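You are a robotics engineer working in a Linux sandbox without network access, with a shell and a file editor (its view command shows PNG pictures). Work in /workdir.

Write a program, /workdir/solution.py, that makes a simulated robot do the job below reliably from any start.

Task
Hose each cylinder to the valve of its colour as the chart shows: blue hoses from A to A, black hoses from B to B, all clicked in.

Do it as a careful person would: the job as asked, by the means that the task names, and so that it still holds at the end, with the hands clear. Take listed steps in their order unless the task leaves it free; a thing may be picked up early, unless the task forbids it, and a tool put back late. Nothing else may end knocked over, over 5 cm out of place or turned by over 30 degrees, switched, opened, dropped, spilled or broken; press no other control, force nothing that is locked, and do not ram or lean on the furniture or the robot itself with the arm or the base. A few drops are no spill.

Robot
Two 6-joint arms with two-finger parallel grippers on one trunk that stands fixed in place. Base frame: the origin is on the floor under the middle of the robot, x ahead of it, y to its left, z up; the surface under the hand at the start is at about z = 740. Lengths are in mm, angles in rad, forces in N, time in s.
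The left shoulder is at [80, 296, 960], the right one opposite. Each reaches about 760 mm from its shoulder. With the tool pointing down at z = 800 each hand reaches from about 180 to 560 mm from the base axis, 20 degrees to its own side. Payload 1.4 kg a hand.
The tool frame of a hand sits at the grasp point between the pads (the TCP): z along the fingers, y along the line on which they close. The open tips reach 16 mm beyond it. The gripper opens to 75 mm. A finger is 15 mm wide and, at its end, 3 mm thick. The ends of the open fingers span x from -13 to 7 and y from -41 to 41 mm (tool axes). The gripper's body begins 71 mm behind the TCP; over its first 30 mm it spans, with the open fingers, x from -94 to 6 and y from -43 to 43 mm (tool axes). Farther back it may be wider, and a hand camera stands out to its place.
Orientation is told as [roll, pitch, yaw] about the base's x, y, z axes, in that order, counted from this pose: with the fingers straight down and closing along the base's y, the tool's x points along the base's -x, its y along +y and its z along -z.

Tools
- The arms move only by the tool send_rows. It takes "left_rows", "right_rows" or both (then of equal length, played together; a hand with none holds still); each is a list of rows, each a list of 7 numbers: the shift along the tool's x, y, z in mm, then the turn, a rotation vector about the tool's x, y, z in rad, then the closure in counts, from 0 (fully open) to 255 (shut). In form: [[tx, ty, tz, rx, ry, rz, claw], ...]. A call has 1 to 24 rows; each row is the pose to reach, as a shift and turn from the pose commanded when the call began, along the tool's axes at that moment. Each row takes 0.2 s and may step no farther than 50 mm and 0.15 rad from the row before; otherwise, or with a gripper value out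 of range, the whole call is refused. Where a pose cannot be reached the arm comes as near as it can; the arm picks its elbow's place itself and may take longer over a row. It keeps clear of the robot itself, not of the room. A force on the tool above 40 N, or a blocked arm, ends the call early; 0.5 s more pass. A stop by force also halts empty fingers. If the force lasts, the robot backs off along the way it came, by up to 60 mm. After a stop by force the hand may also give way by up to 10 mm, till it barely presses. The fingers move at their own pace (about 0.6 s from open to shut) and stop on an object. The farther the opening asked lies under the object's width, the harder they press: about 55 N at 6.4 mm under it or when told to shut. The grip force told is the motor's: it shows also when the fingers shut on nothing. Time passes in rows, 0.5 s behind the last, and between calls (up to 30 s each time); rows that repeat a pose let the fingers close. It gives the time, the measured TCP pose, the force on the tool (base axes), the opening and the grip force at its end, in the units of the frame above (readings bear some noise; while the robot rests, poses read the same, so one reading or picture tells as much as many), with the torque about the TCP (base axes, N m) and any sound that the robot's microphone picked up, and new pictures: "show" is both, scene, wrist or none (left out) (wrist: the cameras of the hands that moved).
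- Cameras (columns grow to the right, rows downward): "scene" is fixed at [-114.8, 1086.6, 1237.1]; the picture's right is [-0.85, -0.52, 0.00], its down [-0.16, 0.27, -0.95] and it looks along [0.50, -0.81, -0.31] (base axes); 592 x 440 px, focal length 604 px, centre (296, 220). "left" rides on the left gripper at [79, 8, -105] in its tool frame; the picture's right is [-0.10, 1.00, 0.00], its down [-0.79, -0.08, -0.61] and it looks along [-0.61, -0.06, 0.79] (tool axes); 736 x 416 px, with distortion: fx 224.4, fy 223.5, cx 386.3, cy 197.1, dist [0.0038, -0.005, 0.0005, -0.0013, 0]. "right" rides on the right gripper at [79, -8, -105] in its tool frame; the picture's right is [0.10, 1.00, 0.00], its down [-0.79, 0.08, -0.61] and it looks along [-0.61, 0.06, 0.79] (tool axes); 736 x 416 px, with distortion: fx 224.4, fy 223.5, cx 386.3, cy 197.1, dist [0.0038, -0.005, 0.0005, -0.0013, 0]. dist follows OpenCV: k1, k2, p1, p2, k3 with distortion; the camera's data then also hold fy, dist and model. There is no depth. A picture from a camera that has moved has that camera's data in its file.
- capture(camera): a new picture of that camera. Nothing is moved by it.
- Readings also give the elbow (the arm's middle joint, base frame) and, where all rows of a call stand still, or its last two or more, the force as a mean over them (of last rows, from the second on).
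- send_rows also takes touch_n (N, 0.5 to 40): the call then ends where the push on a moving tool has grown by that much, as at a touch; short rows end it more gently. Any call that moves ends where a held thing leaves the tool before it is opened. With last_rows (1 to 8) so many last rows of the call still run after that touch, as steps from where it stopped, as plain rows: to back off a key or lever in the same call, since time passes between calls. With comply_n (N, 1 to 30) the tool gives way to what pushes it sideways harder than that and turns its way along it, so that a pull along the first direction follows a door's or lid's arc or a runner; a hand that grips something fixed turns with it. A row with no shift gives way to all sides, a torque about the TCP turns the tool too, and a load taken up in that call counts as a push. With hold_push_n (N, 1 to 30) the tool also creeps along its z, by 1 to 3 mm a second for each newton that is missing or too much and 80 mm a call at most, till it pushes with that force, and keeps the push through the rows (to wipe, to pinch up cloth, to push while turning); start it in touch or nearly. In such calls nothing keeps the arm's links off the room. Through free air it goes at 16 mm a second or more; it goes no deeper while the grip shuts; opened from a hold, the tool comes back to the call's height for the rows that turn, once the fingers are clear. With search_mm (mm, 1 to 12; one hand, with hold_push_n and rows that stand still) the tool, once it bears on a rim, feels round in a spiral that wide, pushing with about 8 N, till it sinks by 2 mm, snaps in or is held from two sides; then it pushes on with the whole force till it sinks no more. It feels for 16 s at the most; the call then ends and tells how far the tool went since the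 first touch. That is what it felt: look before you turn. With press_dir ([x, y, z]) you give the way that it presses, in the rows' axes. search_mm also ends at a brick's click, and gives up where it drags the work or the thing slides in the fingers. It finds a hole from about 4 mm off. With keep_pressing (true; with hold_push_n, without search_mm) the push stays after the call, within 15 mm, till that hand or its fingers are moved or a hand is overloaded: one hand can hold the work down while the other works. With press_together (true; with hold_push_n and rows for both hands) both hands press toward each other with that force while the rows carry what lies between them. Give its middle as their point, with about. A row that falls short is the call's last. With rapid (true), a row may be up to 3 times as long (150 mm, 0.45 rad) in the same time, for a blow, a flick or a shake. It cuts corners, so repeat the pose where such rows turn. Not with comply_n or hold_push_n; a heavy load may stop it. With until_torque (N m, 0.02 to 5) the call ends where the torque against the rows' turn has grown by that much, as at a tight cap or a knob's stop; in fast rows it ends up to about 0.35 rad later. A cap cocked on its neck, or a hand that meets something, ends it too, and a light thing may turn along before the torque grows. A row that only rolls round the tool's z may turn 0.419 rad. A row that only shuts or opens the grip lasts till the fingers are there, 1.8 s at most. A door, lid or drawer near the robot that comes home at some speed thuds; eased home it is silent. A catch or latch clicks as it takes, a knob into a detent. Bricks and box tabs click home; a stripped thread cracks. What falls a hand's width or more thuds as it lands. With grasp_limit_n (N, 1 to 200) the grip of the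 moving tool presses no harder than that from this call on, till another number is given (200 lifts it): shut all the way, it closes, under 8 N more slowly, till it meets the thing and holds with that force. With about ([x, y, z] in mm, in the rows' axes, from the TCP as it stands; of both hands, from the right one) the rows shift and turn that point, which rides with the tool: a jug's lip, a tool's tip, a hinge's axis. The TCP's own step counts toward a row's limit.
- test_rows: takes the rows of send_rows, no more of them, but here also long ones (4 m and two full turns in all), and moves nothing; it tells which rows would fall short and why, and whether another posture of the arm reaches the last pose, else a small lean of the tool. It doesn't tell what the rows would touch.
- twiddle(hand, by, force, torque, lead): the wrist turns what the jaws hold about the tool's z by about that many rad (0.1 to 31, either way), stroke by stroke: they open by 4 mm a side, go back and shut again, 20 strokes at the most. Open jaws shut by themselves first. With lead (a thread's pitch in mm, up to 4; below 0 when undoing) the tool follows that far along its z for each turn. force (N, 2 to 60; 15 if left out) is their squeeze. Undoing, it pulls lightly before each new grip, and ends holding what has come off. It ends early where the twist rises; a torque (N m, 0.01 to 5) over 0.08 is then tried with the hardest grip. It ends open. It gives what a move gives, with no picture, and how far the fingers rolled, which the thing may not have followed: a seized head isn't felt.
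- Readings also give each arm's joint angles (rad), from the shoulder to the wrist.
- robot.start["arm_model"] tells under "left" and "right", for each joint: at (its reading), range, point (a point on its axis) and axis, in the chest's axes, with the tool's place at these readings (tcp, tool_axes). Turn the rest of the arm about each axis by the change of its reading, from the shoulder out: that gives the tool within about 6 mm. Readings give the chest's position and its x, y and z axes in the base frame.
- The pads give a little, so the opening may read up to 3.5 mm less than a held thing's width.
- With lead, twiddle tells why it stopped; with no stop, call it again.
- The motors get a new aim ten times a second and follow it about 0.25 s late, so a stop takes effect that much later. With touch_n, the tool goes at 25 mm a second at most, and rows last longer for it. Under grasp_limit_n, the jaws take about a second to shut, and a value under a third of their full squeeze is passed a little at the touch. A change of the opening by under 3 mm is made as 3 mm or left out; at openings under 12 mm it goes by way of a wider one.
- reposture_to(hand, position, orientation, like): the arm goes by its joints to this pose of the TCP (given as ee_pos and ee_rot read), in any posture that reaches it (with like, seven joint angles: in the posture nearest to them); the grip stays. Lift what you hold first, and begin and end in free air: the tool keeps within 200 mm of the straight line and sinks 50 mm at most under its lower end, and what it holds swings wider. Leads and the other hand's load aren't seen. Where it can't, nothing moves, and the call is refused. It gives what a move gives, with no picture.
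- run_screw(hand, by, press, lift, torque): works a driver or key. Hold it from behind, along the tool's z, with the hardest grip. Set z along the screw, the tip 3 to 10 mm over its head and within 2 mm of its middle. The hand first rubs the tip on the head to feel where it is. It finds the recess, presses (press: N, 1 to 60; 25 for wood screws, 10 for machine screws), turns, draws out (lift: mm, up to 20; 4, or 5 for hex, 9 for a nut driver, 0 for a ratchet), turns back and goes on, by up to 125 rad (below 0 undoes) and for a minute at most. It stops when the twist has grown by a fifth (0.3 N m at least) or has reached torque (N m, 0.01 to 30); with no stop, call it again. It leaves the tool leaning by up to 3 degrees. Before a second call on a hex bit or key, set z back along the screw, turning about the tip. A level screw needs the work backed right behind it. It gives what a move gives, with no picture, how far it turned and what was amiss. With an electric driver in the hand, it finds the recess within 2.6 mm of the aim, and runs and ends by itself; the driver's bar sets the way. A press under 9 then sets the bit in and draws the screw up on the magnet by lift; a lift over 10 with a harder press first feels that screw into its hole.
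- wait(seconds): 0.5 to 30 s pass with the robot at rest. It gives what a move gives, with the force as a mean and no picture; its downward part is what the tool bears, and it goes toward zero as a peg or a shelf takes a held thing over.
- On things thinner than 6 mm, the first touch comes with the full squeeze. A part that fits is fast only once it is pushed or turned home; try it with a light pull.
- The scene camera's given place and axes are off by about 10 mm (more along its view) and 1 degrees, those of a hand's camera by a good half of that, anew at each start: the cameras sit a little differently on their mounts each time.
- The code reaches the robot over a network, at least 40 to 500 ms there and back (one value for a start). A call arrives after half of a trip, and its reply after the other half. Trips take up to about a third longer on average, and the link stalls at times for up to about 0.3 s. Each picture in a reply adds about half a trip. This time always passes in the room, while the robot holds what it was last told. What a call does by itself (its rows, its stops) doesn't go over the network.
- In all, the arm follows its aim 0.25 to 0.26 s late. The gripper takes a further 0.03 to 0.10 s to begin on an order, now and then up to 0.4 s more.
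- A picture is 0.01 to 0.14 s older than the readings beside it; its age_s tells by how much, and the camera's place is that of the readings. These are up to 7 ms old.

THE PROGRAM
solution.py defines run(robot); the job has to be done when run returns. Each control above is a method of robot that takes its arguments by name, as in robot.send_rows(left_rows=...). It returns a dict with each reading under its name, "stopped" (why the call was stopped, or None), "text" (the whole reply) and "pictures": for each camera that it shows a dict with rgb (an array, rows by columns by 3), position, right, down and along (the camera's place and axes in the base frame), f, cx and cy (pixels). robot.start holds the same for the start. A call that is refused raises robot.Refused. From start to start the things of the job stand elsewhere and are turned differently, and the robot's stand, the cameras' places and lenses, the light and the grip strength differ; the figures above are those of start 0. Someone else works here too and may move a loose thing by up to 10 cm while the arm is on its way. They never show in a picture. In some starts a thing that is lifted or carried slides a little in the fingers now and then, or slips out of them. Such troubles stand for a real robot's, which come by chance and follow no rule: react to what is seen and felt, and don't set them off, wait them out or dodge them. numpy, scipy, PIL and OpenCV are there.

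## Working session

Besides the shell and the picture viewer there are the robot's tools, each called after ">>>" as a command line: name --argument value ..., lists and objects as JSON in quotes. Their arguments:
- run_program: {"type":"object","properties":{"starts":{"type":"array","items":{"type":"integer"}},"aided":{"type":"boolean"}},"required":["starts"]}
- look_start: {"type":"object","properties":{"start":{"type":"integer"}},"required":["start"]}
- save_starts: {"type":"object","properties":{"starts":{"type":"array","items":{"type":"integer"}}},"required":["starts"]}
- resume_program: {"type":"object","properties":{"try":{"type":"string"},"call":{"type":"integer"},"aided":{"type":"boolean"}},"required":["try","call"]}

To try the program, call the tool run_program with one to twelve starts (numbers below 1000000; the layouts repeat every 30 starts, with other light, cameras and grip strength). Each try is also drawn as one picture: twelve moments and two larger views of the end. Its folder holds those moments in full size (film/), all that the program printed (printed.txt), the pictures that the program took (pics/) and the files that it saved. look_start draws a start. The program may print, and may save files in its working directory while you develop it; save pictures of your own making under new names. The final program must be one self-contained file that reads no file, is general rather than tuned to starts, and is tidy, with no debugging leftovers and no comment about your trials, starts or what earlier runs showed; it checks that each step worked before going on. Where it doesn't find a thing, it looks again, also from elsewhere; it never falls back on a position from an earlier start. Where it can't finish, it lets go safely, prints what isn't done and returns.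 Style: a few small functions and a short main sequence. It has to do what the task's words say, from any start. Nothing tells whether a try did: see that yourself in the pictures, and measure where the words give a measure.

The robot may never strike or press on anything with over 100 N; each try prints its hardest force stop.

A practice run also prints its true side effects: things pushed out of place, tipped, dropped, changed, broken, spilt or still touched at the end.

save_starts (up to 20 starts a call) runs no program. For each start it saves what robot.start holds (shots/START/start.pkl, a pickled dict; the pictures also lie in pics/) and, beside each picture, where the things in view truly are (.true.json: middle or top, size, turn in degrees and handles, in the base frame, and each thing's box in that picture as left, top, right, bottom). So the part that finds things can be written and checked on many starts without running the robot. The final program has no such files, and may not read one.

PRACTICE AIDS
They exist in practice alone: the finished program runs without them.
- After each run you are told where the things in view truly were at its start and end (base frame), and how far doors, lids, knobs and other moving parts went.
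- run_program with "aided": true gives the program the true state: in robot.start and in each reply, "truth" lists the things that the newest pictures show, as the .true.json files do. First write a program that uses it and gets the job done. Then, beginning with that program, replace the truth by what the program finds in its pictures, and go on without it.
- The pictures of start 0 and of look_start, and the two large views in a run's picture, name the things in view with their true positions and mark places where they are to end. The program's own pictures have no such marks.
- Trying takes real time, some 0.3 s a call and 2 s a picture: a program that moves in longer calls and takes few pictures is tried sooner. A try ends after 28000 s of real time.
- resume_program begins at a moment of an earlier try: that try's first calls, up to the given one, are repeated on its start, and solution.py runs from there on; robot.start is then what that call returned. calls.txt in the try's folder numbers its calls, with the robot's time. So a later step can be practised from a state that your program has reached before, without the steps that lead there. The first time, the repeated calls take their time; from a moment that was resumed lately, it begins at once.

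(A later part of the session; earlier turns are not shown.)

```bash
cd /workdir/dev; cat c_arm.py d_plate.py
```

```text
# Balls (x, y, z, radius) that cover an arm: in the frame of the wrist, then in that of the tool.
WRIST_BALLS = np.array([[-130, 0, 55, 48], [-65, 0, 40, 48], [0, 0, 0, 48], [0, 0, -70, 35], [36, 0, -70, 35],
                        [73, 0, -70, 35]])
TOOL_BALLS = np.array([[-44, 0, -166, 35], [-44, 0, -120, 38], [-75, 30, -85, 20], [-75, -30, -85, 20],
                       [-15, 30, -85, 20], [-15, -30, -85, 20], [-85, 40, -62, 8], [-85, -40, -62, 8],
                       [-20, 0, -35, 26], [0, 0, 0, 14], [45, 0, -122, 10], [90, 0, -116, 18]])
RADII = np.r_[WRIST_BALLS[:, 3], TOOL_BALLS[:, 3]]
PLATFORM = np.array([[-500, -500, 800], [155, 500, 910]])


class Mishap(Exception):
    """A step did not work."""


class Arm:
    """One arm; poses are true ones, as far as the calibration knows them."""

    def __init__(self, robot, side):
        self.robot, self.side, self.other = robot, side, None
        self.sign = 1 if side == "left" else -1
        self.base = np.array(robot.start["arm_model"][side]["point"][0]) * [1, 1, 0] + robot.start["chest position"]
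        self.error = np.zeros(12)  # six joint offsets, then the camera's shift and turn on its mount
        self.claw, self.grip = 0, None
        self.note(robot.start)
        self.command = self.read
        picture = robot.start["pictures"][side]
        axes = Rotation.from_matrix(np.transpose([picture[k] for k in ("right", "down", "along")]))
        self.mount = inv(self.read) @ pose(axes.as_matrix(), picture["position"])

    def note(self, reply):
        self.reply = reply
        axes = Rotation.from_euler("xyz", reply[self.side + "_ee_rot"]).as_matrix()
        self.read = pose(axes, reply[self.side + "_ee_pos"]) @ DOWN
        self.q = joints(self.base, self.read)
        self.width = reply[self.side + "_grip_width"]
        self.force = np.array(reply[self.side + "_wrist_force"])

    def tool_at(self, q, error=None):
        error = self.error if error is None else error
        return frames(self.base, q + error[:6])[-1]

    def eye(self, error=None):
        """The camera's pose in the tool frame."""
        return twist((self.error if error is None else error)[6:]) @ self.mount

    @property
    def tool(self):
        return self.tool_at(self.q)

    def joints_for(self, T):
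        return joints(self.base, T) - self.error[:6]

    def as_read(self, T):
        return frames(self.base, self.joints_for(T))[-1]

    def heading(self, p):
        return np.arctan2(p[1] - self.base[1], p[0] - self.base[0])

    def balls(self, T):
        wrist = frames(self.base, joints(self.base, T))[2]
        return np.concatenate([apply(wrist, WRIST_BALLS[:, :3]), apply(T, TOOL_BALLS[:, :3])], -2)

    def room(self, T, boxes=(), other=None):
        """Millimetres left at pose(s) T to the other arm, the platform and the boxes; a joint limit counts alike."""
        mine, theirs = self.balls(T), self.other.balls(self.other.tool if other is None else other)
        gaps = [(norm(mine[..., None, :] - theirs) - RADII).min(-1)]
        gaps += [norm(mine - np.clip(mine, *box)) for box in (PLATFORM, *boxes)]
        return np.minimum((np.min(gaps, 0) - RADII).min(-1), 200 * slack(self.joints_for(T)))

    def view(self):
        view = View(self.robot.capture(camera=self.side)["pictures"][self.side], self.tool @ self.eye())
        view.arm, view.q, view.width = self, self.q, self.width
        return view

    def line(self, *goals, step=40.0, angle=0.12):
        poses = [self.command]
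        for T in goals:
            poses += between(poses[-1], self.as_read(T), step, angle)
        return poses[1:] + poses[-1:]

    def move(self, *goals, step=40.0, angle=0.12, **options):
        """Straight moves through the goals."""
        return drive({self: self.line(*goals, step=step, angle=angle)}, **options)

    def arc(self, stops):
        """Poses through the stops along which all joints turn evenly."""
        q = self.joints_for(np.array(stops))
        return self.tool_at(np.concatenate([np.linspace(a, b, int(abs(b - a).max() * 150) + 2) for a, b in zip(q, q[1:])]))

    def travel(self, goal, boxes, step=35.0):
        """Goes to a far pose, over the top where the direct way has too little room."""
        start, best = self.tool, None
        enough = min(25, *self.room(np.array([start, goal]), boxes) - 3)
        for a, b in ((0, 0), (50, 0), (0, 50), (50, 50), (110, 50), (50, 110), (110, 110), (170, 110), (110, 170)):
            path = self.arc([start, shift(0, 0, a) @ start, shift(0, 0, b) @ goal, goal])
            room = min(self.room(path[::4], boxes).min(), enough)
            if best is None or room > best[0]:
                best = room, path
        if best[0] < enough: dbg('TIGHT travel', self.side, best[0], enough)
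        poses = [self.command]
        for T in self.as_read(best[1]):
            d = untwist(inv(poses[-1]) @ T)
            if norm(d[:3]) > step or norm(d[3:]) > step / 300:
                poses += between(poses[-1], T, 48, 0.14)
        return drive({self: poses[1:] + between(poses[-1], self.as_read(goal)) + [self.as_read(goal)]})

    def best_of(self, poses, cost, boxes, least=10):
        """Index of the cheapest pose that has room, or None; each row of poses has to have room as a whole."""
        room = self.room(poses, boxes).reshape(len(poses), -1).min(1)
        cost = np.where(room > least, cost - np.minimum(room, least + 25), np.inf)
        return cost.argmin() if np.isfinite(cost.min()) else None

    def near(self, T, boxes, least=15):
        """The pose nearest to T that has room."""
        x, y, z, lean, roll = choices(*[(0, -30, 30, -60, 60, -100, 100)] * 2, (0, -25, 25, -50, 50), (0, -0.2, 0.2), (0, -0.2, 0.2))
        poses = shift(np.c_[x, y, z]) @ T @ turn(1, lean) @ turn(0, roll)
        best = self.best_of(poses, 2 * norm(np.c_[x, y, z, 200 * lean, 250 * roll]), boxes, least)
        if best is None:
            raise Mishap("the " + self.side + " hand has no room where it has to go")
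        return poses[best]

    def settle(self, goal, within=0.7, tries=4):
        """Takes out what the soft joints leave between the goal and the tool."""
        for _ in range(tries):
            miss = untwist(inv(self.tool) @ goal)
            if norm(miss[:3]) < within and norm(miss[3:]) < 0.02:
                break
            target = self.command @ twist(miss)
            drive({self: between(self.command, target) + [target]})

    def open(self, width):
        self.claw = int(np.clip(round(255 * (1 - width / 75)), 0, 255))
        drive({self: [self.command] * 2})


def drive(plan, **options):
    """Plays each arm's poses (as the readings count them); tells whether the call was stopped."""
    length = max(map(len, plan.values()))
    for start in range(0, length, 24):
        part = {arm: [poses[k * len(poses) // length] for k in range(start, min(start + 24, length))]
                for arm, poses in plan.items()}
        rows = {arm.side + "_rows": [[*map(float, untwist(inv(arm.command) @ T)), arm.claw] for T in poses]
                for arm, poses in part.items()}
        reply = next(iter(plan)).robot.send_rows(**rows, **options)
        cut = bool(reply["stopped"]) or "out of reach" in reply["text"]
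        for arm, poses in part.items():
            arm.note(reply)
            arm.other.note(reply)
            arm.command = arm.read if cut else poses[-1]
        for arm in (arm, arm.other):
            if arm.grip and arm.width < 9:
                arm.grip = None
                raise Mishap("a plug slipped out of the " + arm.side + " hand")
        if cut:
            return True
    return False


def make_arms(robot):
    left, right = Arm(robot, "left"), Arm(robot, "right")
    left.other, right.other = right, left
    return left, right


# ---------------------------------------------------------------- the plate and the calibration

# Ports in the plate's frame (x away from the robot, y to its left, z = 0 on the white tops):
# for each of three rows valve A, valve B, cylinder A, cylinder B.
PORTS = np.array([[x, y, 0.0] for x in (-56, 0, 56) for y in (119, 67, -21, -116)])
PORT_IS_A = np.arange(12) % 2 == 0
TABLE_Z, PORT_HEIGHT = 740.0, 38.0


def plane(half, step):
    g = np.arange(-int(half / step), int(half / step) + 1) * step
    return np.stack([*np.meshgrid(g, g, indexing="ij"), np.zeros((len(g), len(g)))], -1)


def ring_response(red, step):
    """Correlation of a top view with a port's ring on its white ground."""
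    r = norm(plane(11.5, step))
    mask = (r <= 11.5).astype(np.float32)
    ring = np.clip((r - 8.5) / max(step, 1.0) + 0.5, 0, 1)
    ring = (ring - ring[r <= 11.5].mean()) * mask

    def smear(image, kernel):
        return cv2.filter2D(image, -1, kernel.astype(np.float32), borderType=cv2.BORDER_REPLICATE)
    spread = smear(red * red, mask) - smear(red, mask) ** 2 / mask.sum()
    return smear(red, ring / np.linalg.norm(ring)) / np.sqrt(np.maximum(spread, 0) + 144 * mask.sum())


def spot_ports(view):
    """Pairs ports with rings of the picture, knowing only that the plate lies crosswise on the table."""
    grid = plane(330, 1.0) + [450, 30, TABLE_Z + PORT_HEIGHT]
    top = view.sample(grid)
    score = ring_response(top[..., 0], 1.0)
    peaks = (score == cv2.dilate(score, np.ones((15, 15)))) & (score > 0.6)
    colour = cv2.blur(top, (11, 11))[peaks]
    found, model = grid[peaks] @ [1, 1j, 0], PORTS @ [1, 1j, 0]
    unlike = PORT_IS_A[:, None] != (colour[:, 2] > 1.5 * colour[:, 0] + 10)
    pairs = np.argwhere(~unlike)
    best, best_gaps = 0, np.full((12, 1), 99)
    for a, i in pairs:
        for b, j in pairs[pairs[:, 0] > a]:
            k = (found[j] - found[i]) / (model[b] - model[a])
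            if 0.8 < abs(k) < 1.25 and abs(np.angle(k)) < 0.7:
                gaps = abs((found[i] + k * (model - model[a]))[:, None] - found) + 99 * unlike
                votes = np.maximum(0, 1 - (gaps.min(1) / 10) ** 2).sum()
                if votes > best:
                    best, best_gaps = votes, gaps
    ports = np.flatnonzero(best_gaps.min(1) < 10)
    return ports, view.project(grid[peaks][best_gaps.argmin(1)[ports]]) if len(ports) else None


def trace_ports(view, T, reach=4.0, step=0.4):
    """Exact pixels of the free ports, sought near where a camera at T (plate frame) would see them."""
    patch, k = plane(11.5 + reach, step), int(reach / step)
    ports, pixels = [], []
    for i, port in enumerate(PORTS):
        px = view.project(patch + port, T)
        if unit(T[:3, 3] - port)[2] < 0.2 or not view.inside(px).all():
            continue
        red = sample(view.rgb[..., 0], px)
        white, n = np.percentile(red, 75), len(patch) // 2
        s = ring_response(np.clip(red, 0.45 * white, white), step)[n - k:n + k + 1, n - k:n + k + 1]
        a, b = np.unravel_index(s.argmax(), s.shape)
        if s[a, b] > 0.8 and 0 < min(a, b) and max(a, b) < 2 * k:
            off = [peak_offset(*s[a - 1:a + 2, b]) + a - k, peak_offset(*s[a, b - 1:b + 2]) + b - k, 0]
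            ports.append(i)
            pixels.append(view.project(port + step * np.array(off), T))
    return np.array(ports, int), np.array(pixels).reshape(-1, 2)


def peak_offset(a, b, c):
    return (c - a) / (2 * (2 * b - a - c) + 1e-9)


def camera_from_ports(view, T, ports, pixels, mm=20.0, rad=0.1):
    """The camera's pose (plate frame) that fits the pixels, within about mm and rad of T."""
    def residual(x):
        return np.r_[(view.project(PORTS[ports], T @ twist(x)) - pixels).ravel() / 0.12, x[:3] / mm, x[3:] / rad]
    return T @ twist(fit(residual, np.zeros(6)))


class Plate:
    def __init__(self, arms):
        self.arms, self.sightings, self.hoses = arms, [], []
        self.place = np.array([450.0, 30.0, TABLE_Z + PORT_HEIGHT, 0.0])

    @property
    def T(self):
        return shift(self.place[:3]) @ turn(2, self.place[3])

    @property
    def solid(self):
        """Boxes round the table, the blocks on the plate and the chart behind it."""
        return self.place[:3] + np.array([[[-230, -900, -99], [900, 900, -PORT_HEIGHT]], [[-76, -150, -40], [76, 185, 0]],
                                          [[168, -218, -40], [400, 218, 60]], [[205, -218, 60], [400, 218, 260]]])

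    @property
    def boxes(self):
        """The same, and boxes round the hoses that are plugged in."""
        arches = [[ends.min(0) - 15, ends.max(0) + [15, 15, 150]] for ends in self.hoses]
        return np.array([*self.solid, *arches])

    def sight(self, view):
        """Finds the plate in a picture and keeps the camera's pose for the calibration."""
        T = inv(self.T) @ view.T
        known = sum(s[0] is view.arm for s in self.sightings) > 2
        ports, pixels = trace_ports(view, T, 9.0, 0.6) if known else spot_ports(view)
        for _ in range(3):
            if len(ports) < (5 if known else 7) or len(set(ports // 4)) < (2 if known else 3):
                return False
            T = camera_from_ports(view, T, ports, pixels, 200, 0.5)
            ports, pixels = trace_ports(view, T)
        self.sightings.append((view.arm, view.q, T))
        keep('sight',side=view.arm.side,q=view.q,T=T,ports=ports,base=view.arm.base,mount=view.arm.mount)
        return True

    def calibrate(self):
        """Fits the plate's place, the joints' offsets and the cameras' mounts to all sightings."""
        spread = np.r_[0.02, 0.015, 0.02, 0.04, 0.03, 0.05, 6, 6, 6, 0.01, 0.01, 0.01]

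        def residual(x):
            out = [[(x[2] - TABLE_Z - PORT_HEIGHT) / 0.5]]
            for arm, error in zip(self.arms, x[4:].reshape(2, 12)):
                out.append(error / spread)
                mine = [s for s in self.sightings if s[0] is arm]
                if mine:
                    seen = shift(x[:3]) @ turn(2, x[3]) @ np.array([s[2] for s in mine])
                    D = inv(seen) @ arm.tool_at(np.array([s[1] for s in mine]), error) @ arm.eye(error)
                    out += [D[:, :3, 3].ravel() / 0.8, D[:, [2, 0, 1], [1, 2, 0]].ravel() / 0.0035]
            return np.concatenate(out)
        x = fit(residual, np.r_[self.place, self.arms[0].error, self.arms[1].error])
        self.place, self.arms[0].error, self.arms[1].error = x[:4], x[4:16], x[16:]
        self.rms=np.sqrt(np.mean(residual(x)**2)) #dbg


def park(arm, plate):
    arm.travel(aim([250, arm.sign * 440, 960], arm.sign * 0.4), plate.boxes)


def learn_plate(arms):
    plate = Plate(arms)
    for arm in arms:
        park(arm, plate)
    for arm in arms:
        s = arm.sign
        for p, yaw, lean in (([370, s * 100, 960], 0, 0), ([400, s * 150, 950], -s * 0.5, 0.1), ([350, s * 40, 940], 0, 0.2)):
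            arm.travel(aim(p, yaw, lean), plate.boxes)
            if plate.sight(arm.view()):
                plate.calibrate()
                break
        for yaw, lean in ((-1.5, 0.3), (-0.6, 0.45), (0.2, 0.3), (1.0, -0.5), (1.5, -0.6), (-0.9, -0.3), (-1.6, 0.8),
                          (-1.0, 0.9), (-0.5, 0.9), (0, 0.9), (-0.7, 1.1)):
            T = over_plate(arm, plate, s * yaw, lean)
            if T is not None:
                arm.travel(T, plate.boxes)
                plate.sight(arm.view())
                plate.calibrate()
        park(arm, plate)
    return plate


def over_plate(arm, plate, yaw, lean):
    """A reachable pose of this yaw and lean whose camera has the ports in the open part of its picture."""
    spots = np.stack(np.meshgrid(np.arange(-220, 80, 20), np.arange(-260, 261, 20), [100, 130, 160, 200]), -1)
    T = aim(apply(plate.T, spots.reshape(-1, 3)), yaw, lean)
    eye = inv(plate.T) @ T @ arm.eye()
    c = apply(inv(eye), PORTS)
    seen = (in_the_open(c) & (eye[:, 2:3, 3] > 0.35 * norm(c))).sum(1)
    score = np.where(arm.room(T, plate.boxes) > 30, seen - norm(c).mean(1) / 50, -99)
    return T[score.argmax()] if score.max() > 2 else None


def in_the_open(c):
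    """Whether points (camera axes) show in the part of a hand's picture that the gripper leaves free."""
    x, y = c[..., 0] / np.maximum(c[..., 2], 1), c[..., 1] / np.maximum(c[..., 2], 1)
    return (c[..., 2] > 40) & (abs(x) < 1.35) & (y > -0.75) & (y < np.maximum(-0.2, (abs(x) - 0.65) * 0.9))
```

```bash
cd /workdir/dev; cat e_plugs.py f_fetch.py g_take.py
```

```text
# ---------------------------------------------------------------- seeing plugs

# A plug is a frame at the tip of its nipple whose x points out of the plug; its parts end at these x.
SHOULDER, HEXAGON, COLLAR = -10.0, -30.0, -38.0
TUBE, METAL, MAT = range(3)


def ramp(x, low, high):
    return np.clip((x - low) / (high - low), 0, 1).astype(np.float32)


def blur(image, sigma):
    return cv2.GaussianBlur(image, (0, 0), sigma)


def materials(view, colour):
    """Per pixel, how much it looks like hose of this colour, like metal and like the green mat."""
    log = np.log(blur(view.rgb, 0.6) + 4)
    tint = log - log[..., 1:2]
    green = (tint[..., 0] < -0.12) & (tint[..., 0] > -0.7) & (tint[..., 2] < -0.02) & (log[..., 1] > 3.4)
    if green.sum() < 2000:
        return np.zeros_like(log)
    usual = np.median(tint[green], 0)
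    tint, bright = tint - usual, log[..., 1] - np.percentile(log[..., 1][green], 60)
    mat = 1 - ramp(norm(tint), 0.2 * norm(usual), 0.75 * norm(usual))
    blue, light = ramp(tint[..., 2] - tint[..., 0], 0.3, 0.9), ramp(bright + tint[..., 0], -0.25, 0.15)
    black = (1 - mat) * (1 - blue) * (1 - light)
    return np.dstack([blue if colour == "blue" else black, (1 - mat) * (1 - blue) * light, mat])


def plug_at(x, y, heading, tilt):
    """Plug(s) that touch the table, with the tip at x, y, pointing toward heading and tilted from upright."""
    z = TABLE_Z + np.maximum(2.4 * np.sin(tilt), 6.8 * np.sin(tilt) - 10 * np.cos(tilt))
    return shift(np.stack(np.broadcast_arrays(x, y, z), -1)) @ turn(2, heading) @ turn(1, np.pi / 2 - np.asarray(tilt))


def beside(view, maps, plugs, along, across):
    """The materials seen so far along the plugs and so far across them."""
    tip, axis = plugs[..., None, :3, 3], plugs[..., None, :3, 0]
    side = unit(np.cross(axis, tip - view.T[:3, 3]))
    return sample(maps, view.project(tip + np.reshape(along, (-1, 1)) * axis + np.reshape(across, (-1, 1)) * side))


def likeness(view, maps, plugs, standing):
    """From 0 to 1: metal on the hexagon, hose behind it and the bare mat beside them; standing metal mirrors the mat."""
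    def mean(along, across):
        return beside(view, maps, plugs, *np.meshgrid(along, across)).mean(-2).T
    hexagon, collar = mean([-13, -20, -27], [-4, 0, 4]), mean([-34], [-3, 0, 3])
    hose, by_hose = mean([-42, -49, -56], [0]), mean([-44, -54], [-8, 8])
    by_hexagon, ahead = mean([-15, -25], [-11, 11]), mean([-3], [-7, 7])
    tube = (collar[TUBE] + hose[TUBE]) / 2 - 0.8 * by_hose[TUBE]
    metal = (hexagon[METAL] + 1 - hexagon[MAT]) / 2 - 0.5 * (by_hexagon[METAL] + collar[METAL] + hexagon[TUBE])
    if standing:
        metal = 1 - 0.6 * hexagon[TUBE] - 0.5 * (by_hexagon[METAL] + collar[METAL])
    bare = (by_hose[MAT] + by_hexagon[MAT] + ahead[MAT]) / 3
    return np.cbrt(np.maximum(tube, 0) * np.maximum(metal, 0) * bare)


def outline(eye, rays, plug, shape=np.zeros(5)):
    """For each ray: whether it meets the plug, whether that is on the metal, and how far along and across it passes.

    The shape holds the hose's bend, and by how much hose, hexagon and the metal's rear end seem to be wider."""
    axis, back = plug[:3, 0], eye - plug[:3, 3]
    side, cos = unit(np.cross(axis, rays)), rays @ axis
    u = (back @ axis - cos * (rays @ back)) / (1 - cos ** 2)
    v = side @ back - side @ plug[:3, 1:3] @ shape[:2] * (np.minimum(u - COLLAR, 0) / 40) ** 2
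    soft = 3.2 * norm(back) / 224

    def slant(radius):
        return np.sqrt(np.maximum(radius ** 2 - v ** 2, 0)) * cos / np.sqrt(1 - cos ** 2)

    def cover(radius, rear, front, grow):
        h = abs(slant(radius))
        return np.prod(np.clip((np.array([radius - abs(v), u - rear + h, front + h - u]) + grow) / soft + 0.5, 0, 1), 0)
    parts = [cover(3, -999, SHOULDER, shape[2]), cover(5.5, COLLAR, SHOULDER, shape[2]),
             cover(7, HEXAGON, SHOULDER, shape[3]), cover(2.5, HEXAGON, -1.5, shape[3])]
    return np.max(parts, 0), np.clip((u - slant(6) - HEXAGON + shape[4]) / soft + 0.5, 0, 1), u, v


def refine_plug(views, maps, plug, prior, hose=30):
    """Fits a plug to its pictures; prior(plug) adds what else is known of it, in standard deviations."""
    pixels = []
    for view, image in zip(views, maps):
        ends = view.project(apply(plug, [[5, 0, 0], [COLLAR - hose, 0, 0]]))
        low, high = np.clip([ends.min(0) - 25, ends.max(0) + 25], 0, view.size - 1).astype(int)
        px = np.mgrid[low[0]:high[0] + 1, low[1]:high[1] + 1].reshape(2, -1).T
        rays, seen = view.rays(px), image[px[:, 1], px[:, 0]]
        u, v = outline(view.T[:3, 3], rays, plug)[2:]
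        wide = np.where(u > COLLAR - 3, 11, 7.5)
        clear = np.minimum(*(beside(view, image, plug, u, s * wide)[:, MAT] for s in (-1, 1))) > 0.7
        near = (u < 4) & (u > COLLAR - hose) & (abs(v) < wide)
        edge, joint = near & clear & ((u < HEXAGON - 4) | (plug[2, 0] > -0.5)), (abs(u - HEXAGON) < 6) & (abs(v) < 4)
        pixels.append((view.T[:3, 3], rays[near], seen[near], edge[near], joint[near]))

    def moved(x):
        return plug @ shift(HEXAGON, 0, 0) @ twist([*x[:3], 0, x[3] / 30, x[4] / 30]) @ shift(-HEXAGON, 0, 0)

    def residual(x):
        out = [prior(moved(x)), x / [8, 8, 8, 8, 8, 3, 3, 0.5, 0.5, 0.1]]
        for eye, rays, seen, edge, joint in pixels:
            whole, metal = outline(eye, rays, moved(x), x[5:])[:2]
            weight = norm(eye - plug[:3, 3]) / 224
            out += [(whole - 1 + seen[:, MAT])[edge] * weight, (metal - 1 + seen[:, TUBE])[joint] * weight]
        return np.concatenate(out).astype(float)
    return moved(fit(residual, np.zeros(10), 8, eps=0.1))


def find_plugs(views, maps, centre, half, tilts=(np.pi / 2,), least=0.5):
    """Plugs on the table within half of centre, lying or at one of the tilts; the likeliest first, with scores."""
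    soft = [blur(image, 0.8) for image in maps]
    spots, found = plane(half, 2.0).reshape(-1, 3) + [*centre[:2], 0], []
    for tilt in tilts:
        out, _, height = apply(plug_at(0, 0, 0, tilt), [-34, 0, 0])
        at = spots + height * UP
        at = at[sample(soft[0], views[0].project(at))[:, TUBE] > 0.5]
        for heading in np.arange(0, 6.28, 0.2 / np.sin(tilt)) if len(at) else ():
            plugs = plug_at(at[:, 0] - out * np.cos(heading), at[:, 1] - out * np.sin(heading), heading, tilt)
            scores = np.mean([likeness(view, image, plugs, tilt < 1) for view, image in zip(views, soft)], 0)
            found += zip(scores[scores > least].tolist(), plugs[scores > least])
    kept = []
    for score, plug in sorted(found, key=lambda f: -f[0]):
        if all(norm((apply(inv(other) @ plug, [-30, 0, 0]) + [30, 0, 0]) / [26, 11, 11]) > 1 for _, other in kept):
            kept.append((score, plug))
    return kept


def on_table(plug):
    return [(plug[2, 3] - plug_at(0, 0, 0, np.arccos(-plug[2, 0]))[2, 3]) / 0.6]


def flat_on_table(plug):
    return [(plug[2, 3] - TABLE_Z - 6.8) / 0.1, plug[2, 0] / 0.005]


# ---------------------------------------------------------------- fetching a hose from the table

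SLANT = np.radians(53)


class Grip:
    """A plug between the fingers: its pose in the tool frame, the side its hose bends to, whether it suits a port."""

    def __init__(self, plug, bend=0, exact=False):
        self.plug, self.bend, self.exact = plug, bend, exact

    @property
    def slant(self):
        """The angle between the plug and the fingers."""
        return np.arctan2(self.plug[0, 0], self.plug[2, 0])


def grasp(plug, slant, depth, along=-24.0, roll=0.0):
    """Tool pose(s) with the camera on the nipple's side and the plug's axis so deep past the TCP."""
    return plug @ turn(0, roll) @ shift(along, 0, 0) @ aim([0, 0, 0], np.pi, slant - np.pi / 2) @ shift(0, 0, -depth)


def heading_of(plug):
    return np.arctan2(plug[1, 0], plug[0, 0])


def trace_hose(view, maps, plug, steps=32):
    """Follows a lying hose from its plug round the bend: points 7 mm apart, and its heading at each."""
    turns, tube = np.arange(-4, 5) * 0.09, blur(maps[..., TUBE], 1.0)
    points, headings = apply(plug, [[[COLLAR, 0, -3.5]]]), np.full((1, 1), heading_of(plug) + np.pi)
    scores = np.zeros(1)
    for _ in range(steps):
        ahead = headings[:, -1:] + turns
        spots = points[:, -1:] + 7 * np.stack([np.cos(ahead), np.sin(ahead), 0 * ahead], -1)
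        gain = scores[:, None] + view.sample(spots, tube) - 2 * turns ** 2
        old, new = np.unravel_index(np.argsort(-gain, None)[:400], gain.shape)
        points, headings = np.c_["1", points[old], spots[old, new, None]], np.c_[headings[old], ahead[old, new]]
        scores = gain[old, new]
    return points[0], headings[0], view.sample(points[0], tube)


def plan_pick(arm, plate, plug):
    """Poses to look at a lying plug closely, to hover over it and to grip it; None where it is out of reach."""
    down = grasp(plug, SLANT, 16 + (12 * np.cos(SLANT) - 6.8) / np.sin(SLANT), -19)
    poses = np.array([shift(22 * UP - 55 * plug[:3, 0]) @ down, shift(22 * UP) @ down, down])
    return poses if arm.room(poses, plate.boxes[1:]).min() > 6 else None


def pick(arm, plate, colour, plug, bend):
    """Takes a lying plug after a close look at it."""
    look = plan_pick(arm, plate, plug)[0]
    arm.open(23)
    arm.travel(arm.near(shift(50 * UP) @ look, plate.boxes, 5), plate.boxes)
    arm.move(look)
    view = arm.view()
    maps = materials(view, colour)
    found = [p for _, p in find_plugs([view], [maps], apply(plug, [-34, 0, 0]), 20, least=0.6) if p[:3, 0] @ plug[:3, 0] > 0.8]
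    if found:
        plug = refine_plug([view], [maps], found[0], flat_on_table)
    poses = plan_pick(arm, plate, plug) if found else None
    if poses is not None:
        arm.move(poses[1])
        arm.settle(poses[1], 1.0)
        arm.move(shift(-5 * UP) @ poses[2], step=8)
        arm.open(0)
        dbg('pick', arm.side, plug[:3, 3].round(), 'miss', (arm.tool - poses[2])[:3, 3].round(1), arm.width, arm.force)
        if 12.5 < arm.width < 15.5:
            arm.grip = Grip(inv(poses[2]) @ plug, bend)
        else:
            arm.open(23)
    arm.move(arm.near(shift(60 * UP) @ arm.tool, plate.boxes, 5), step=20)
    if not arm.grip:
        raise Mishap("the plug was not where it had been seen")


def plan_drag(arm, plate, points, headings, seen):
    """Poses to pinch a lying hose and to put it down where its plugs are easy to reach."""
    k, flip, lean, final = choices(np.arange(2, len(points), 2), (0, np.pi), np.arange(-2, 6) * 0.15, (1.35, 0.9, 1.8))
    low = np.c_[points[k, :2], TABLE_Z + 16 * np.cos(lean) + 3 * abs(np.sin(lean))]
    pinch = aim(low, headings[k] + flip, lean)
    spot = [380, plate.place[1] * 0.6 + arm.sign * 390, 0]
    down = shift(spot) @ turn(2, arm.sign * final - headings[0]) @ shift(-points.mean(0) * [1, 1, 0]) @ pinch
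    poses = np.stack([shift(z * UP) @ T for T in (pinch, down) for z in (12, 40)], 1)
    cost = 2 * abs(k - 24) + 20 * abs(lean) + 30 * abs(final - 1.35) + 200 * (seen[k] < 0.4)
    best = arm.best_of(poses, cost, plate.boxes, 4)
    return None if best is None or cost[best] > 200 else (pinch[best], down[best])


def drag(arm, plate, pinch, down):
    """Lays a hose anew."""
    arm.open(30)
    arm.travel(shift(40 * UP) @ pinch, plate.boxes)
    arm.move(shift(15 * UP) @ pinch)
    arm.settle(shift(15 * UP) @ pinch, 1.0)
    arm.move(shift(-1.5 * UP) @ pinch, step=6)
    arm.open(0)
    dbg('pinch', arm.side, pinch[:3, 3].round(), (arm.tool - pinch)[:3, 3].round(1), arm.width, arm.force)
    if arm.width > 2.5:
        arm.move(shift(30 * UP) @ pinch, step=15)
        arm.travel(shift(0, -arm.sign * 70, 30) @ down, plate.boxes, 25)
        arm.move(shift(8 * UP) @ down, step=20)
    arm.open(30)
    arm.move(shift(45 * UP) @ arm.tool)


def survey(arm, plate, colour, spot):
    """Looks at the table from over a spot: the lying plugs, each with the trace of its hose."""
    arm.travel(arm.near(aim([spot[0], spot[1], 950], arm.heading(spot) / 2, spot[2]), plate.boxes), plate.boxes)
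    view = arm.view()
    maps, found = materials(view, colour), []
    for score, plug in find_plugs([view], [maps], view.T[:3, 3] + [130, 0, 0], 260, least=0.66):
        plug = refine_plug([view], [maps], plug, flat_on_table)
        points, headings, seen = trace_hose(view, maps, plug)
        free = beside(view, maps, plug, *choices((-18, -30, -42, -54), (-18, -15, -12, 12, 15, 18)))[:, MAT].reshape(6, 4).mean(1).min()
        dbg('  plug', plug[:3, 3].round(), round(np.degrees(heading_of(plug))), 'score', score, 'free %.2f seen %.2f turn %.0f' % (free, seen.mean(), np.degrees(headings[-1] - headings[0])))
        if seen[:10].mean() > 0.5:
            found.append((plug, free, points, headings, seen))
    return sorted(found, key=lambda f: f[0][0, 3] - 300 * f[1])


def fetch(plate, colour):
    """Ends with a hose of this colour hanging from one hand by a plug, or laid anew."""
    own = plate.arms[colour != "blue"]
    for arm in (own, own.other):
        y, drags = plate.place[1] * 0.6 + arm.sign * 320, []
        park(arm.other, plate)
        arm.open(75)
        for spot in ((270, y, 0), (380, y, 0), (470, y, 0.25), (270, arm.sign * 80, 0), (330, y + arm.sign * 170, 0.1)):
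            for plug, free, points, headings, seen in survey(arm, plate, colour, spot):
                turned = headings[-1] - headings[0]
                if abs(turned) > 1 and free > 0.7 and plan_pick(arm, plate, plug) is not None:
                    return pick(arm, plate, colour, plug, np.sign(turned))
                if abs(turned) > 1.5:
                    drags.append(plan_drag(arm, plate, points, headings, seen))
            if spot[0] > 400 and any(drags):
                break
        if any(drags):
            return drag(arm, plate, *next(d for d in drags[::-1] if d))
    raise Mishap("no " + colour + " hose was found within reach")


# ---------------------------------------------------------------- getting both ends into the hands

def stand(arm, plate, tries):
    """Stands the free plug of the held hose on its nipple in front of the plate; tells about where it is."""
    s, side = arm.sign, -arm.sign * arm.grip.bend
    spot = np.array([plate.place[0] - 150 - 30 * side, 0, TABLE_Z])

    def holding(y, z):
        return aim(spot + [62 * side, s * y, z], -s * np.pi / 2, arm.grip.slant)
    if s * arm.tool[1, 3] > 150:
        arm.travel(arm.near(holding(300 + max(0, s * plate.place[1]), 200), plate.boxes), plate.boxes, 25)
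    arm.travel(arm.near(holding(30, 165), plate.boxes, 5), plate.boxes, 15)
    arm.robot.wait(seconds=2)
    arm.move(holding(30, 90), holding(50, 60), step=8)
    return spot


def find_standing(arm, plate, colour, spot):
    """Measures the plug that stands near a spot from three sides."""
    arm.open(75)
    views = []
    for yaw in (-0.55, 0.55, 0):
        T = shift(spot) @ turn(2, yaw - arm.sign * np.pi / 2) @ aim([-75, 0, 125], 0, 0.3)
        arm.travel(arm.near(T, plate.boxes, 8), plate.boxes)
        keep('look',st=state(plate),side=arm.side,what='stand',spot=spot) #dbg
        views.append(arm.view())
    maps = [materials(view, colour) for view in views]
    found = find_plugs(views, maps, spot, 45, np.radians([5, 15, 25, 35]), 0.55)
    dbg('  standing', [(round(f[0], 2), f[1][:3, 3].round().tolist()) for f in found[:3]]); tell(arm.robot, colour)
    if not found:
        raise Mishap("the free plug was not seen")
    plug = found[0][1]
    for _ in range(2):
        plug = refine_plug(views, maps, plug, on_table, 40)
    return plug


def take(arm, plate, colour, spot):
    """Grips the standing plug so that it suits a port."""
    plug = find_standing(arm, plate, colour, spot)
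    rolls = np.arange(0, 6.28, 0.1)
    at = grasp(plug, SLANT, 12, roll=rolls)
    poses = np.stack([at @ shift(15, 0, -35), at], 1)
    best = arm.best_of(poses, 100 * norm(at[:, :2, 1] - [arm.sign, 0]), plate.solid, 3)
    if best is None:
        raise Mishap("the free plug is out of reach")
    before, at = poses[best]; dbg('room', arm.room(at, plate.solid), 'axis', plug[:3, 0], 'y', at[:3, 1])
    arm.open(32)
    arm.travel(before, plate.solid, 25)
    arm.settle(before)
    arm.move(at, step=8)
    arm.settle(at, 0.7, 2)
    keep('look',st=state(plate),side=arm.side,what='at',plug=plug); arm.view(); tell(arm.robot,colour) #dbg
    arm.open(0)
    dbg('take', arm.side, plug[:3, 3].round(1), np.degrees([heading_of(plug), np.arccos(-plug[2, 0]), rolls[best]]).round(1), 'miss', untwist(inv(at) @ arm.tool).round(2), arm.width, arm.force)
    keep('look',st=state(plate),side=arm.side,what='held',plug=plug); arm.view(); tell(arm.robot,colour) #dbg
    if not 11.5 < arm.width < 16.5:
        let_go(arm)
        raise Mishap("the fingers missed the free plug")
    arm.grip = Grip(inv(arm.tool) @ plug, exact=True)


def let_go(arm):
    arm.grip = None
    arm.open(30)
    arm.move(arm.tool @ shift(15, 0, -45), step=20)
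```

```bash
cd /workdir/dev; cat x_help.py z_dev.py restore.py e18.py e26.py e27.py view.py t25.py; grep '>>' ../runs/035_start39/notes.txt | cut -c1-700 | head -8
```

```text
def state(plate):
    return dict(place=plate.place.copy(),err=[a.error.copy() for a in plate.arms],mount=[a.mount for a in plate.arms],q=[a.q for a in plate.arms],w=[a.width for a in plate.arms],cmd=[a.command for a in plate.arms],
      grip=[a.grip and dict(vars(a.grip)) for a in plate.arms],hoses=list(plate.hoses))
def things(robot,name): return [t for t in robot.truth or [] if t['name']==name]
def tell(robot,col):
    if robot.truth: dbg('   T',*[(np.array(t['centre'],int).tolist(),t.get('tilt')) for t in robot.truth if t['name']==col+' hose plug' and t['centre'][2]>748])
def look(plate,arm,col,tag=''):
    keep('look',st=state(plate),side=arm.side,what=tag); v=arm.view(); dbg('look',tag,arm.side,arm.tool[:3,3].round(1),arm.width); tell(arm.robot,col); return v
STIFF=np.array([80,80,80,10,10,10.])*1000
def pressed(arm,T,F,tip=(0,0,0)):
    q=arm.joints_for(T); P=lambda q:apply(arm.tool_at(q),tip)
    J=np.array([(P(q+1e-4*e)-P(q))/1e-4 for e in np.eye(6)])
    return frames(arm.base,q+J@F/STIFF)[-1]


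import pickle, time, traceback
np.set_printoptions(precision=3, suppress=True, linewidth=220)
LOG=[]; NOTES=[]; REC=[None]
def dbg(*a):
    r=REC[0]
    NOTES.append(('[%d %.0fs] '%(r.n,r.t) if r else '')+' '.join(str(round(x,2)) if isinstance(x,float) else str(x) for x in a))
def keep(tag,**k): LOG.append(dict(tag=tag,n=REC[0].n if REC[0] else 0,**k))
class Rec:
    def __init__(s,robot):
        s.r=robot; s.n=0; s.t=0; s.start=dict(robot.start); s.Refused=robot.Refused; s.truth=s.start.get('truth')
        s.start.setdefault('arm_model',MODEL)
        LOG.append(s.slim(s.start,'start',{}))
    def slim(s,r,name,kw):
        d={k:v for k,v in r.items()}; d['call']=name; d['n']=s.n; d['kw']=kw
        if 'pictures' in d: d['pictures']={c:{**p,'rgb':cv2.imencode('.png',p['rgb'])[1]} for c,p in d['pictures'].items()}
        return d
    def __getattr__(s,name):
        def f(**kw):
            r=getattr(s.r,name)(**kw); s.n+=1; s.t=r.get('t',s.t)
            if r.get('truth'): s.truth=r['truth']
            LOG.append(s.slim(r,name,kw))
            extra=[l for l in r['text'].split('\n') if not l.startswith(('left_','right_','chest','t:','stops so far','left joints','right joints'))]
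            if extra and name!='capture': dbg('  >>',' | '.join(extra)[:300])
            return r
        return f
_run=run
def run(robot):
    REC[0]=Rec(robot); t0=time.process_time()
    try: _run(REC[0])
    except Exception: NOTES.append(traceback.format_exc()); print(traceback.format_exc()[-300:])
    finally:
        NOTES.append('cpu %.0f'%(time.process_time()-t0))
        pickle.dump(LOG,open('log.pkl','wb')); open('notes.txt','w').write('\n'.join(NOTES)+'\n')
# usage: restore.py RUN CALL  -> x_state.py with the last state kept up to that call
from view import *
d,n=sys.argv[1],int(sys.argv[2]); L=load(d)
st=[r for r in L if 'st' in r and r['n']<=n][-1]['st']
def lit(v):
    if isinstance(v,np.ndarray): return 'np.array(%r)'%v.tolist()
    if isinstance(v,(list,tuple)): return '['+','.join(map(lit,v))+']'
    if isinstance(v,dict): return '{'+','.join('%r:%s'%(k,lit(x)) for k,x in v.items())+'}'
    if isinstance(v,np.generic): return repr(v.item())
    return repr(v)
claw={}
for r in L:
    if r.get('call')=='send_rows' and r['n']<=n:
        for s in('left','right'):
            if s+'_rows' in r['kw']: claw[s]=r['kw'][s+'_rows'][-1][6]
open('x_state.py','w').write('ST=%s\nCLAW=%r\n'%(lit(st),claw)+'''
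def restore(robot):
    robot.start=dict(robot.wait(seconds=0.5),arm_model=MODEL); robot.start['pictures']={s:robot.capture(camera=s)['pictures'][s] for s in('left','right')}
    arms=make_arms(robot); plate=Plate(arms); plate.place=ST['place']
    for a,e,m in zip(arms,ST['err'],ST['mount']):
        a.error=e; a.mount=m; a.claw=CLAW[a.side]
    for a,c in zip(arms,ST.get('cmd',[])): a.command=c
    for a,g in zip(arms,ST.get('grip',[])): a.grip=g and Grip(**g)
    plate.hoses=ST.get('hoses',[])
    return plate
''')
def run(robot):
    plate=restore(robot); L,R=plate.arms
    p=apply(plate.T,PORTS[4]); yaw=-1.0; Y=shift(p)@turn(2,yaw)
    tip=np.array([19,0,24.]); grip=np.array([0,0,12.7])
    def say(tag,pic=True):
        s=''
        if pic:
            keep('look',st=state(plate),what=tag,side='left'); L.view()
            t=min(things(robot,'blue hose plug'),key=lambda t:norm(np.array(t['centre'])-L.tool[:3,3])); s='truth %s tilt %s'%(t['centre'],t['tilt'])
        dbg(tag,'grip',apply(inv(Y)@L.tool,grip).round(1),'F',(L.force@Y[:3,:3]).round(1),L.width,L.reply['left_grasp_force'],'lean %.1f'%np.degrees(np.arccos(-L.tool[2,2])),s)
    def at(x,y,z,lean,pt=grip): return Y@aim([x,y,z],0,np.radians(lean))@shift(-pt)
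    def qof(T,F=(0,0,0)): return joints(L.base,pressed(L,T,Y[:3,:3]@np.array(F,float),grip))
    L.command=pressed(L,at(0,0,0,45,tip),[0,0,-8],tip); last=[joints(L.base,L.command)]
    def play(Q,**k): drive({L:list(frames(L.base,np.array(Q))[-1])},**k); last[0]=Q[-1]
    def go(q,n=6,**k): play(list(np.linspace(last[0],q,n+1)[1:])+[q],**k)
    def dither(q,n=10,a=0.010,b=0.002):
        play([q+(-1)**k*A for k,A in enumerate(np.linspace(a,b,n))]+[q])
    def qt(z,lean,F): return joints(L.base,pressed(L,at(-1,0,z,lean,tip),Y[:3,:3]@np.array(F,float),tip))
    def seq(items,tag):
        play([qt(-5,l,[0,0,-f]) for l,f in items]); r=L.reply; say(tag)
        if r['stopped']: last[0]=joints(L.base,L.command)
        return 'heard' in r['text']
    for lean,top in((50,30),(53,26),(55,26),(56.5,26),(58,26),(60,26)):
        go(qt(-3,lean,[0,0,-8]),5); dither(last[0],6)
        if seq([(lean,f) for f in np.r_[np.linspace(10,top,7),np.linspace(top,8,5)[1:]]],'pulse %d'%top): break
    T=L.tool
    def qT(T,F): return joints(L.base,pressed(L,T,np.array(F,float),tip))
    go(qT(T,[0,0,0]),8); say('zero'); T=L.tool
    for f in(5,10,14):
        go(qT(T,[0,0,f]),4); say('pull %d'%f)
    go(qT(T,[0,0,0]),6); say('zero')
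    L.open(26); say('open'); L.move(L.tool@shift(15,0,-60),step=15); say('away'); robot.capture(camera='scene'); R.view()
def run(robot):
    L,R=arms=make_arms(robot)
    plate=learn_plate(arms)
    keep('cal',st=state(plate)); dbg('plate',plate.place,plate.rms,len(plate.sightings))
    for col in ('blue','black'):
      try:
        for _ in range(3):
            fetch(plate,col)
            if L.grip or R.grip: break
        P=L if L.grip else R; Q=P.other
        keep('picked',st=state(plate)); dbg('PICKED',P.side,P.grip.bend)
        spot=stand(P,plate,0); keep('stood',st=state(plate)); dbg('STOOD',spot)
        take(Q,plate,col,spot); keep('took',st=state(plate))
        x=plate.place[0]-150
        drive({a:a.line(shift(0,a.sign*20,40)@a.tool,aim([x,a.sign*80,830],-a.sign*1.57,np.radians(43)),step=15) for a in arms})
        for a in arms: look(plate,a,col,'both')
      except Mishap as m: dbg('MISHAP',m)
      hold=[a for a in arms if a.grip]
      if len(hold)==2: let_go(hold.pop(col=='blue'))
      for a in arms:
        if not a.grip: park(a,plate)
      for P in hold:
        s=P.sign; P.move(shift(0,0,150)@P.tool,step=20)
        P.travel(aim([330,s*470,960],s*0.5,0),plate.boxes,20); P.move(aim([330,s*560,780],s*0.5,0),step=20); let_go(P); park(P,plate)
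def run(robot):
    plate=restore(robot); L,R=plate.arms
    P={L:apply(plate.T,PORTS[8]),R:apply(plate.T,PORTS[6])}
    R.grip.plug=R.grip.plug@shift(-24,0,0)@turn(1,np.radians(5))@shift(24,0,0); dbg(np.degrees(R.grip.slant)); R.grip.plug[1,3]=0
    def at(a,z,tilt=0,off=(0,0)):
        T=aim([0,0,0],-a.sign*1.57,a.grip.slant-tilt); return shift(P[a]+[*off,z]-apply(T,a.grip.plug[:3,3]))@T
    drive({a:a.line(shift(0,0,60)@a.tool,at(a,70),at(a,12),step=20) for a in (L,R)})
    keep('hover',st=state(plate))
    for a in (L,R):
        a.settle(at(a,4),0.5); look(plate,a,'blue','hover'); T0=a.tool
        d=a.command[:3,:3].T@-UP
        for k in range(2):
            r=robot.send_rows(**{a.side+'_rows':[[0,0,0,0,0,0,255]]*4},hold_push_n=22,search_mm=4,press_dir=d.tolist()); a.note(r); a.command=a.read
            dbg('tip',(apply(a.tool,a.grip.plug[:3,3])-P[a]).round(1),a.force); NOTES.append(r['text'].split('chest axes')[-1][60:])
            look(plate,a,'blue','after')
            if 'snap' in r['text']: break
import pickle, cv2, numpy as np, sys, glob
sys.path.insert(0,'/workdir')
from mont import mont
np.set_printoptions(precision=3, suppress=True, linewidth=220)
def load(d):
    L=pickle.load(open(f'/workdir/runs/{d}/log.pkl','rb'))
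    for r in L:
        for p in r.get('pictures',{}).values():
            if p['rgb'].ndim!=3: p['rgb']=cv2.imdecode(p['rgb'],1)
    return L
def shots(d):
    out=[]
    for r in load(d):
        for c,p in r.get('pictures',{}).items():
            out.append((c,p,r))
    return out
def bgr(p): return np.ascontiguousarray(p['rgb'][:,:,::-1])
def dbg(*a): print(*a)
def keep(*a,**k): pass
class Rb: pass
def offline_arms(G,L,st):
    rb=Rb(); rb.start=dict(L[0]); rb.start['pictures']={s:dict(right=[1,0,0],down=[0,1,0],along=[0,0,1],position=[0,0,0]) for s in('left','right')}
    arms=[G['Arm'](rb,s) for s in('left','right')]
    for a,e,m,q in zip(arms,st['err'],st['mount'],st['q']): a.error=e; a.mount=m; a.q=q
    arms[0].other,arms[1].other=arms[1],arms[0]
    return arms
def crop(rgb,c,w,h,k=2):
    M=np.array([[k,0,-k*(c[0]-w/2)],[0,k,-k*(c[1]-h/2)]],float)
    return cv2.warpAffine(np.ascontiguousarray(np.uint8(np.clip(rgb,0,255))[...,::-1]),M,(int(w*k),int(h*k)),flags=cv2.INTER_CUBIC)
from view import *
import os
if os.path.exists("/workdir/v/m.png"): os.remove("/workdir/v/m.png")
ims=[]
for a in sys.argv[2:]:
    s,ns=a.split(':')
    S={r['n']:(c,p,r) for c,p,r in shots(sys.argv[1]+'_start'+s)}
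    for n in map(int,ns.split(',')):
        c,p,r=S[n]; im=bgr(p); cv2.putText(im,'%s:%d %s'%(s,n,c),(5,15),0,0.5,(0,255,255),1); ims.append(im)
        print(s,n,[(np.array(t['centre'],int).tolist(),t.get('tilt')) for t in r.get('truth',[]) if 'plug' in t['name'] and (abs(t['centre'][1])<150 or t['centre'][2]>750)])
mont(ims,'/workdir/v/m.png',2)
[10 174s]   >> the left tool went since the first touch: [1.6, 2.9, -3.3]
[12 191s]   >> the left tool went since the first touch: [0.0, 0.2, 0.0]
[19 215s]   >> the right tool went since the first touch: [0.1, 0.0, -0.9]
[21 232s]   >> the right tool went since the first touch: [0.0, 0.0, -0.1]
```

View /workdir/start0/pics/000_scene.png

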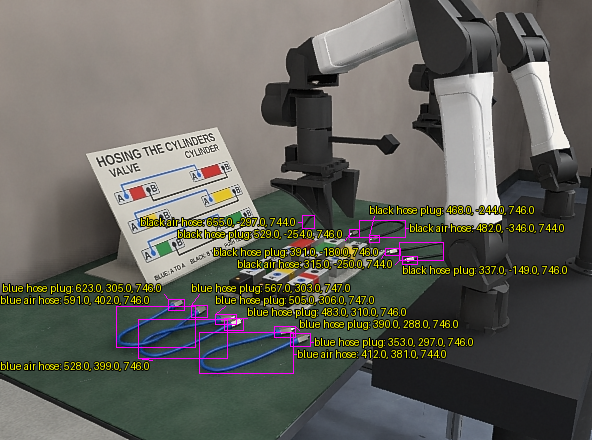

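```bash
cd /workdir/dev; cat ../runs/035_start39/notes.txt | cut -c1-250 | head -40; python3 t25.py 035 39:9,18; ls ../runs | tail -12
```

```text
[3 146s] 48.22
[9 155s] look hover left [552.7 115.1 808.5] 13.5
[9 155s]    T ([554, 97, 797], 1) ([498, -43, 810], 11)
[10 174s]   >> the left tool went since the first touch: [1.6, 2.9, -3.3]
[10 174s] tip [-0.  -2.5 -5.4] [-1.6  2.3 10.5]

[11 174s] look after left [555.8 115.6 799.1] 13.5
[11 174s]    T ([557, 97, 793], 9) ([498, -44, 809], 12)
[12 191s]   >> the left tool went since the first touch: [0.0, 0.2, 0.0]
[12 191s] tip [ 0.8  0.5 -5.4] [-1.  -0.1 10.6]

[13 191s] look after left [556.6 118.8 799. ] 13.5
[13 191s]    T ([557, 97, 793], 9) ([498, -44, 809], 12)
[18 196s] look hover right [498.9 -48.1 810.9] 11.6
[18 196s]    T ([557, 97, 793], 9) ([498, -45, 797], 12)
[19 215s]   >> the right tool went since the first touch: [0.1, 0.0, -0.9]
[19 215s] tip [-0.2  6.3 -3.3] [-5.8 -7.2  9.7]
, 1.0]]
[20 215s] look after right [498.9 -42.5 806.1] 11.6
[20 215s]    T ([557, 97, 793], 9) ([500, -42, 794], 11)
[21 232s]   >> the right tool went since the first touch: [0.0, 0.0, -0.1]
[21 232s] tip [ 0.   6.1 -3.4] [-5.4 -4.5  8.3]
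, 1.0]]
[22 232s] look after right [499.2 -43.  805.9] 11.6
[22 232s]    T ([557, 97, 793], 9) ([500, -42, 794], 11)
cpu 0
39 9 [([554, 97, 797], 1), ([498, -43, 810], 11)]
39 18 [([557, 97, 793], 9), ([498, -45, 797], 12)]
029_start36
029_start39
030_start32
030_start36
030_start39
031_start39
032_start39
033_start39
034_start32
034_start36
034_start39
035_start39
```

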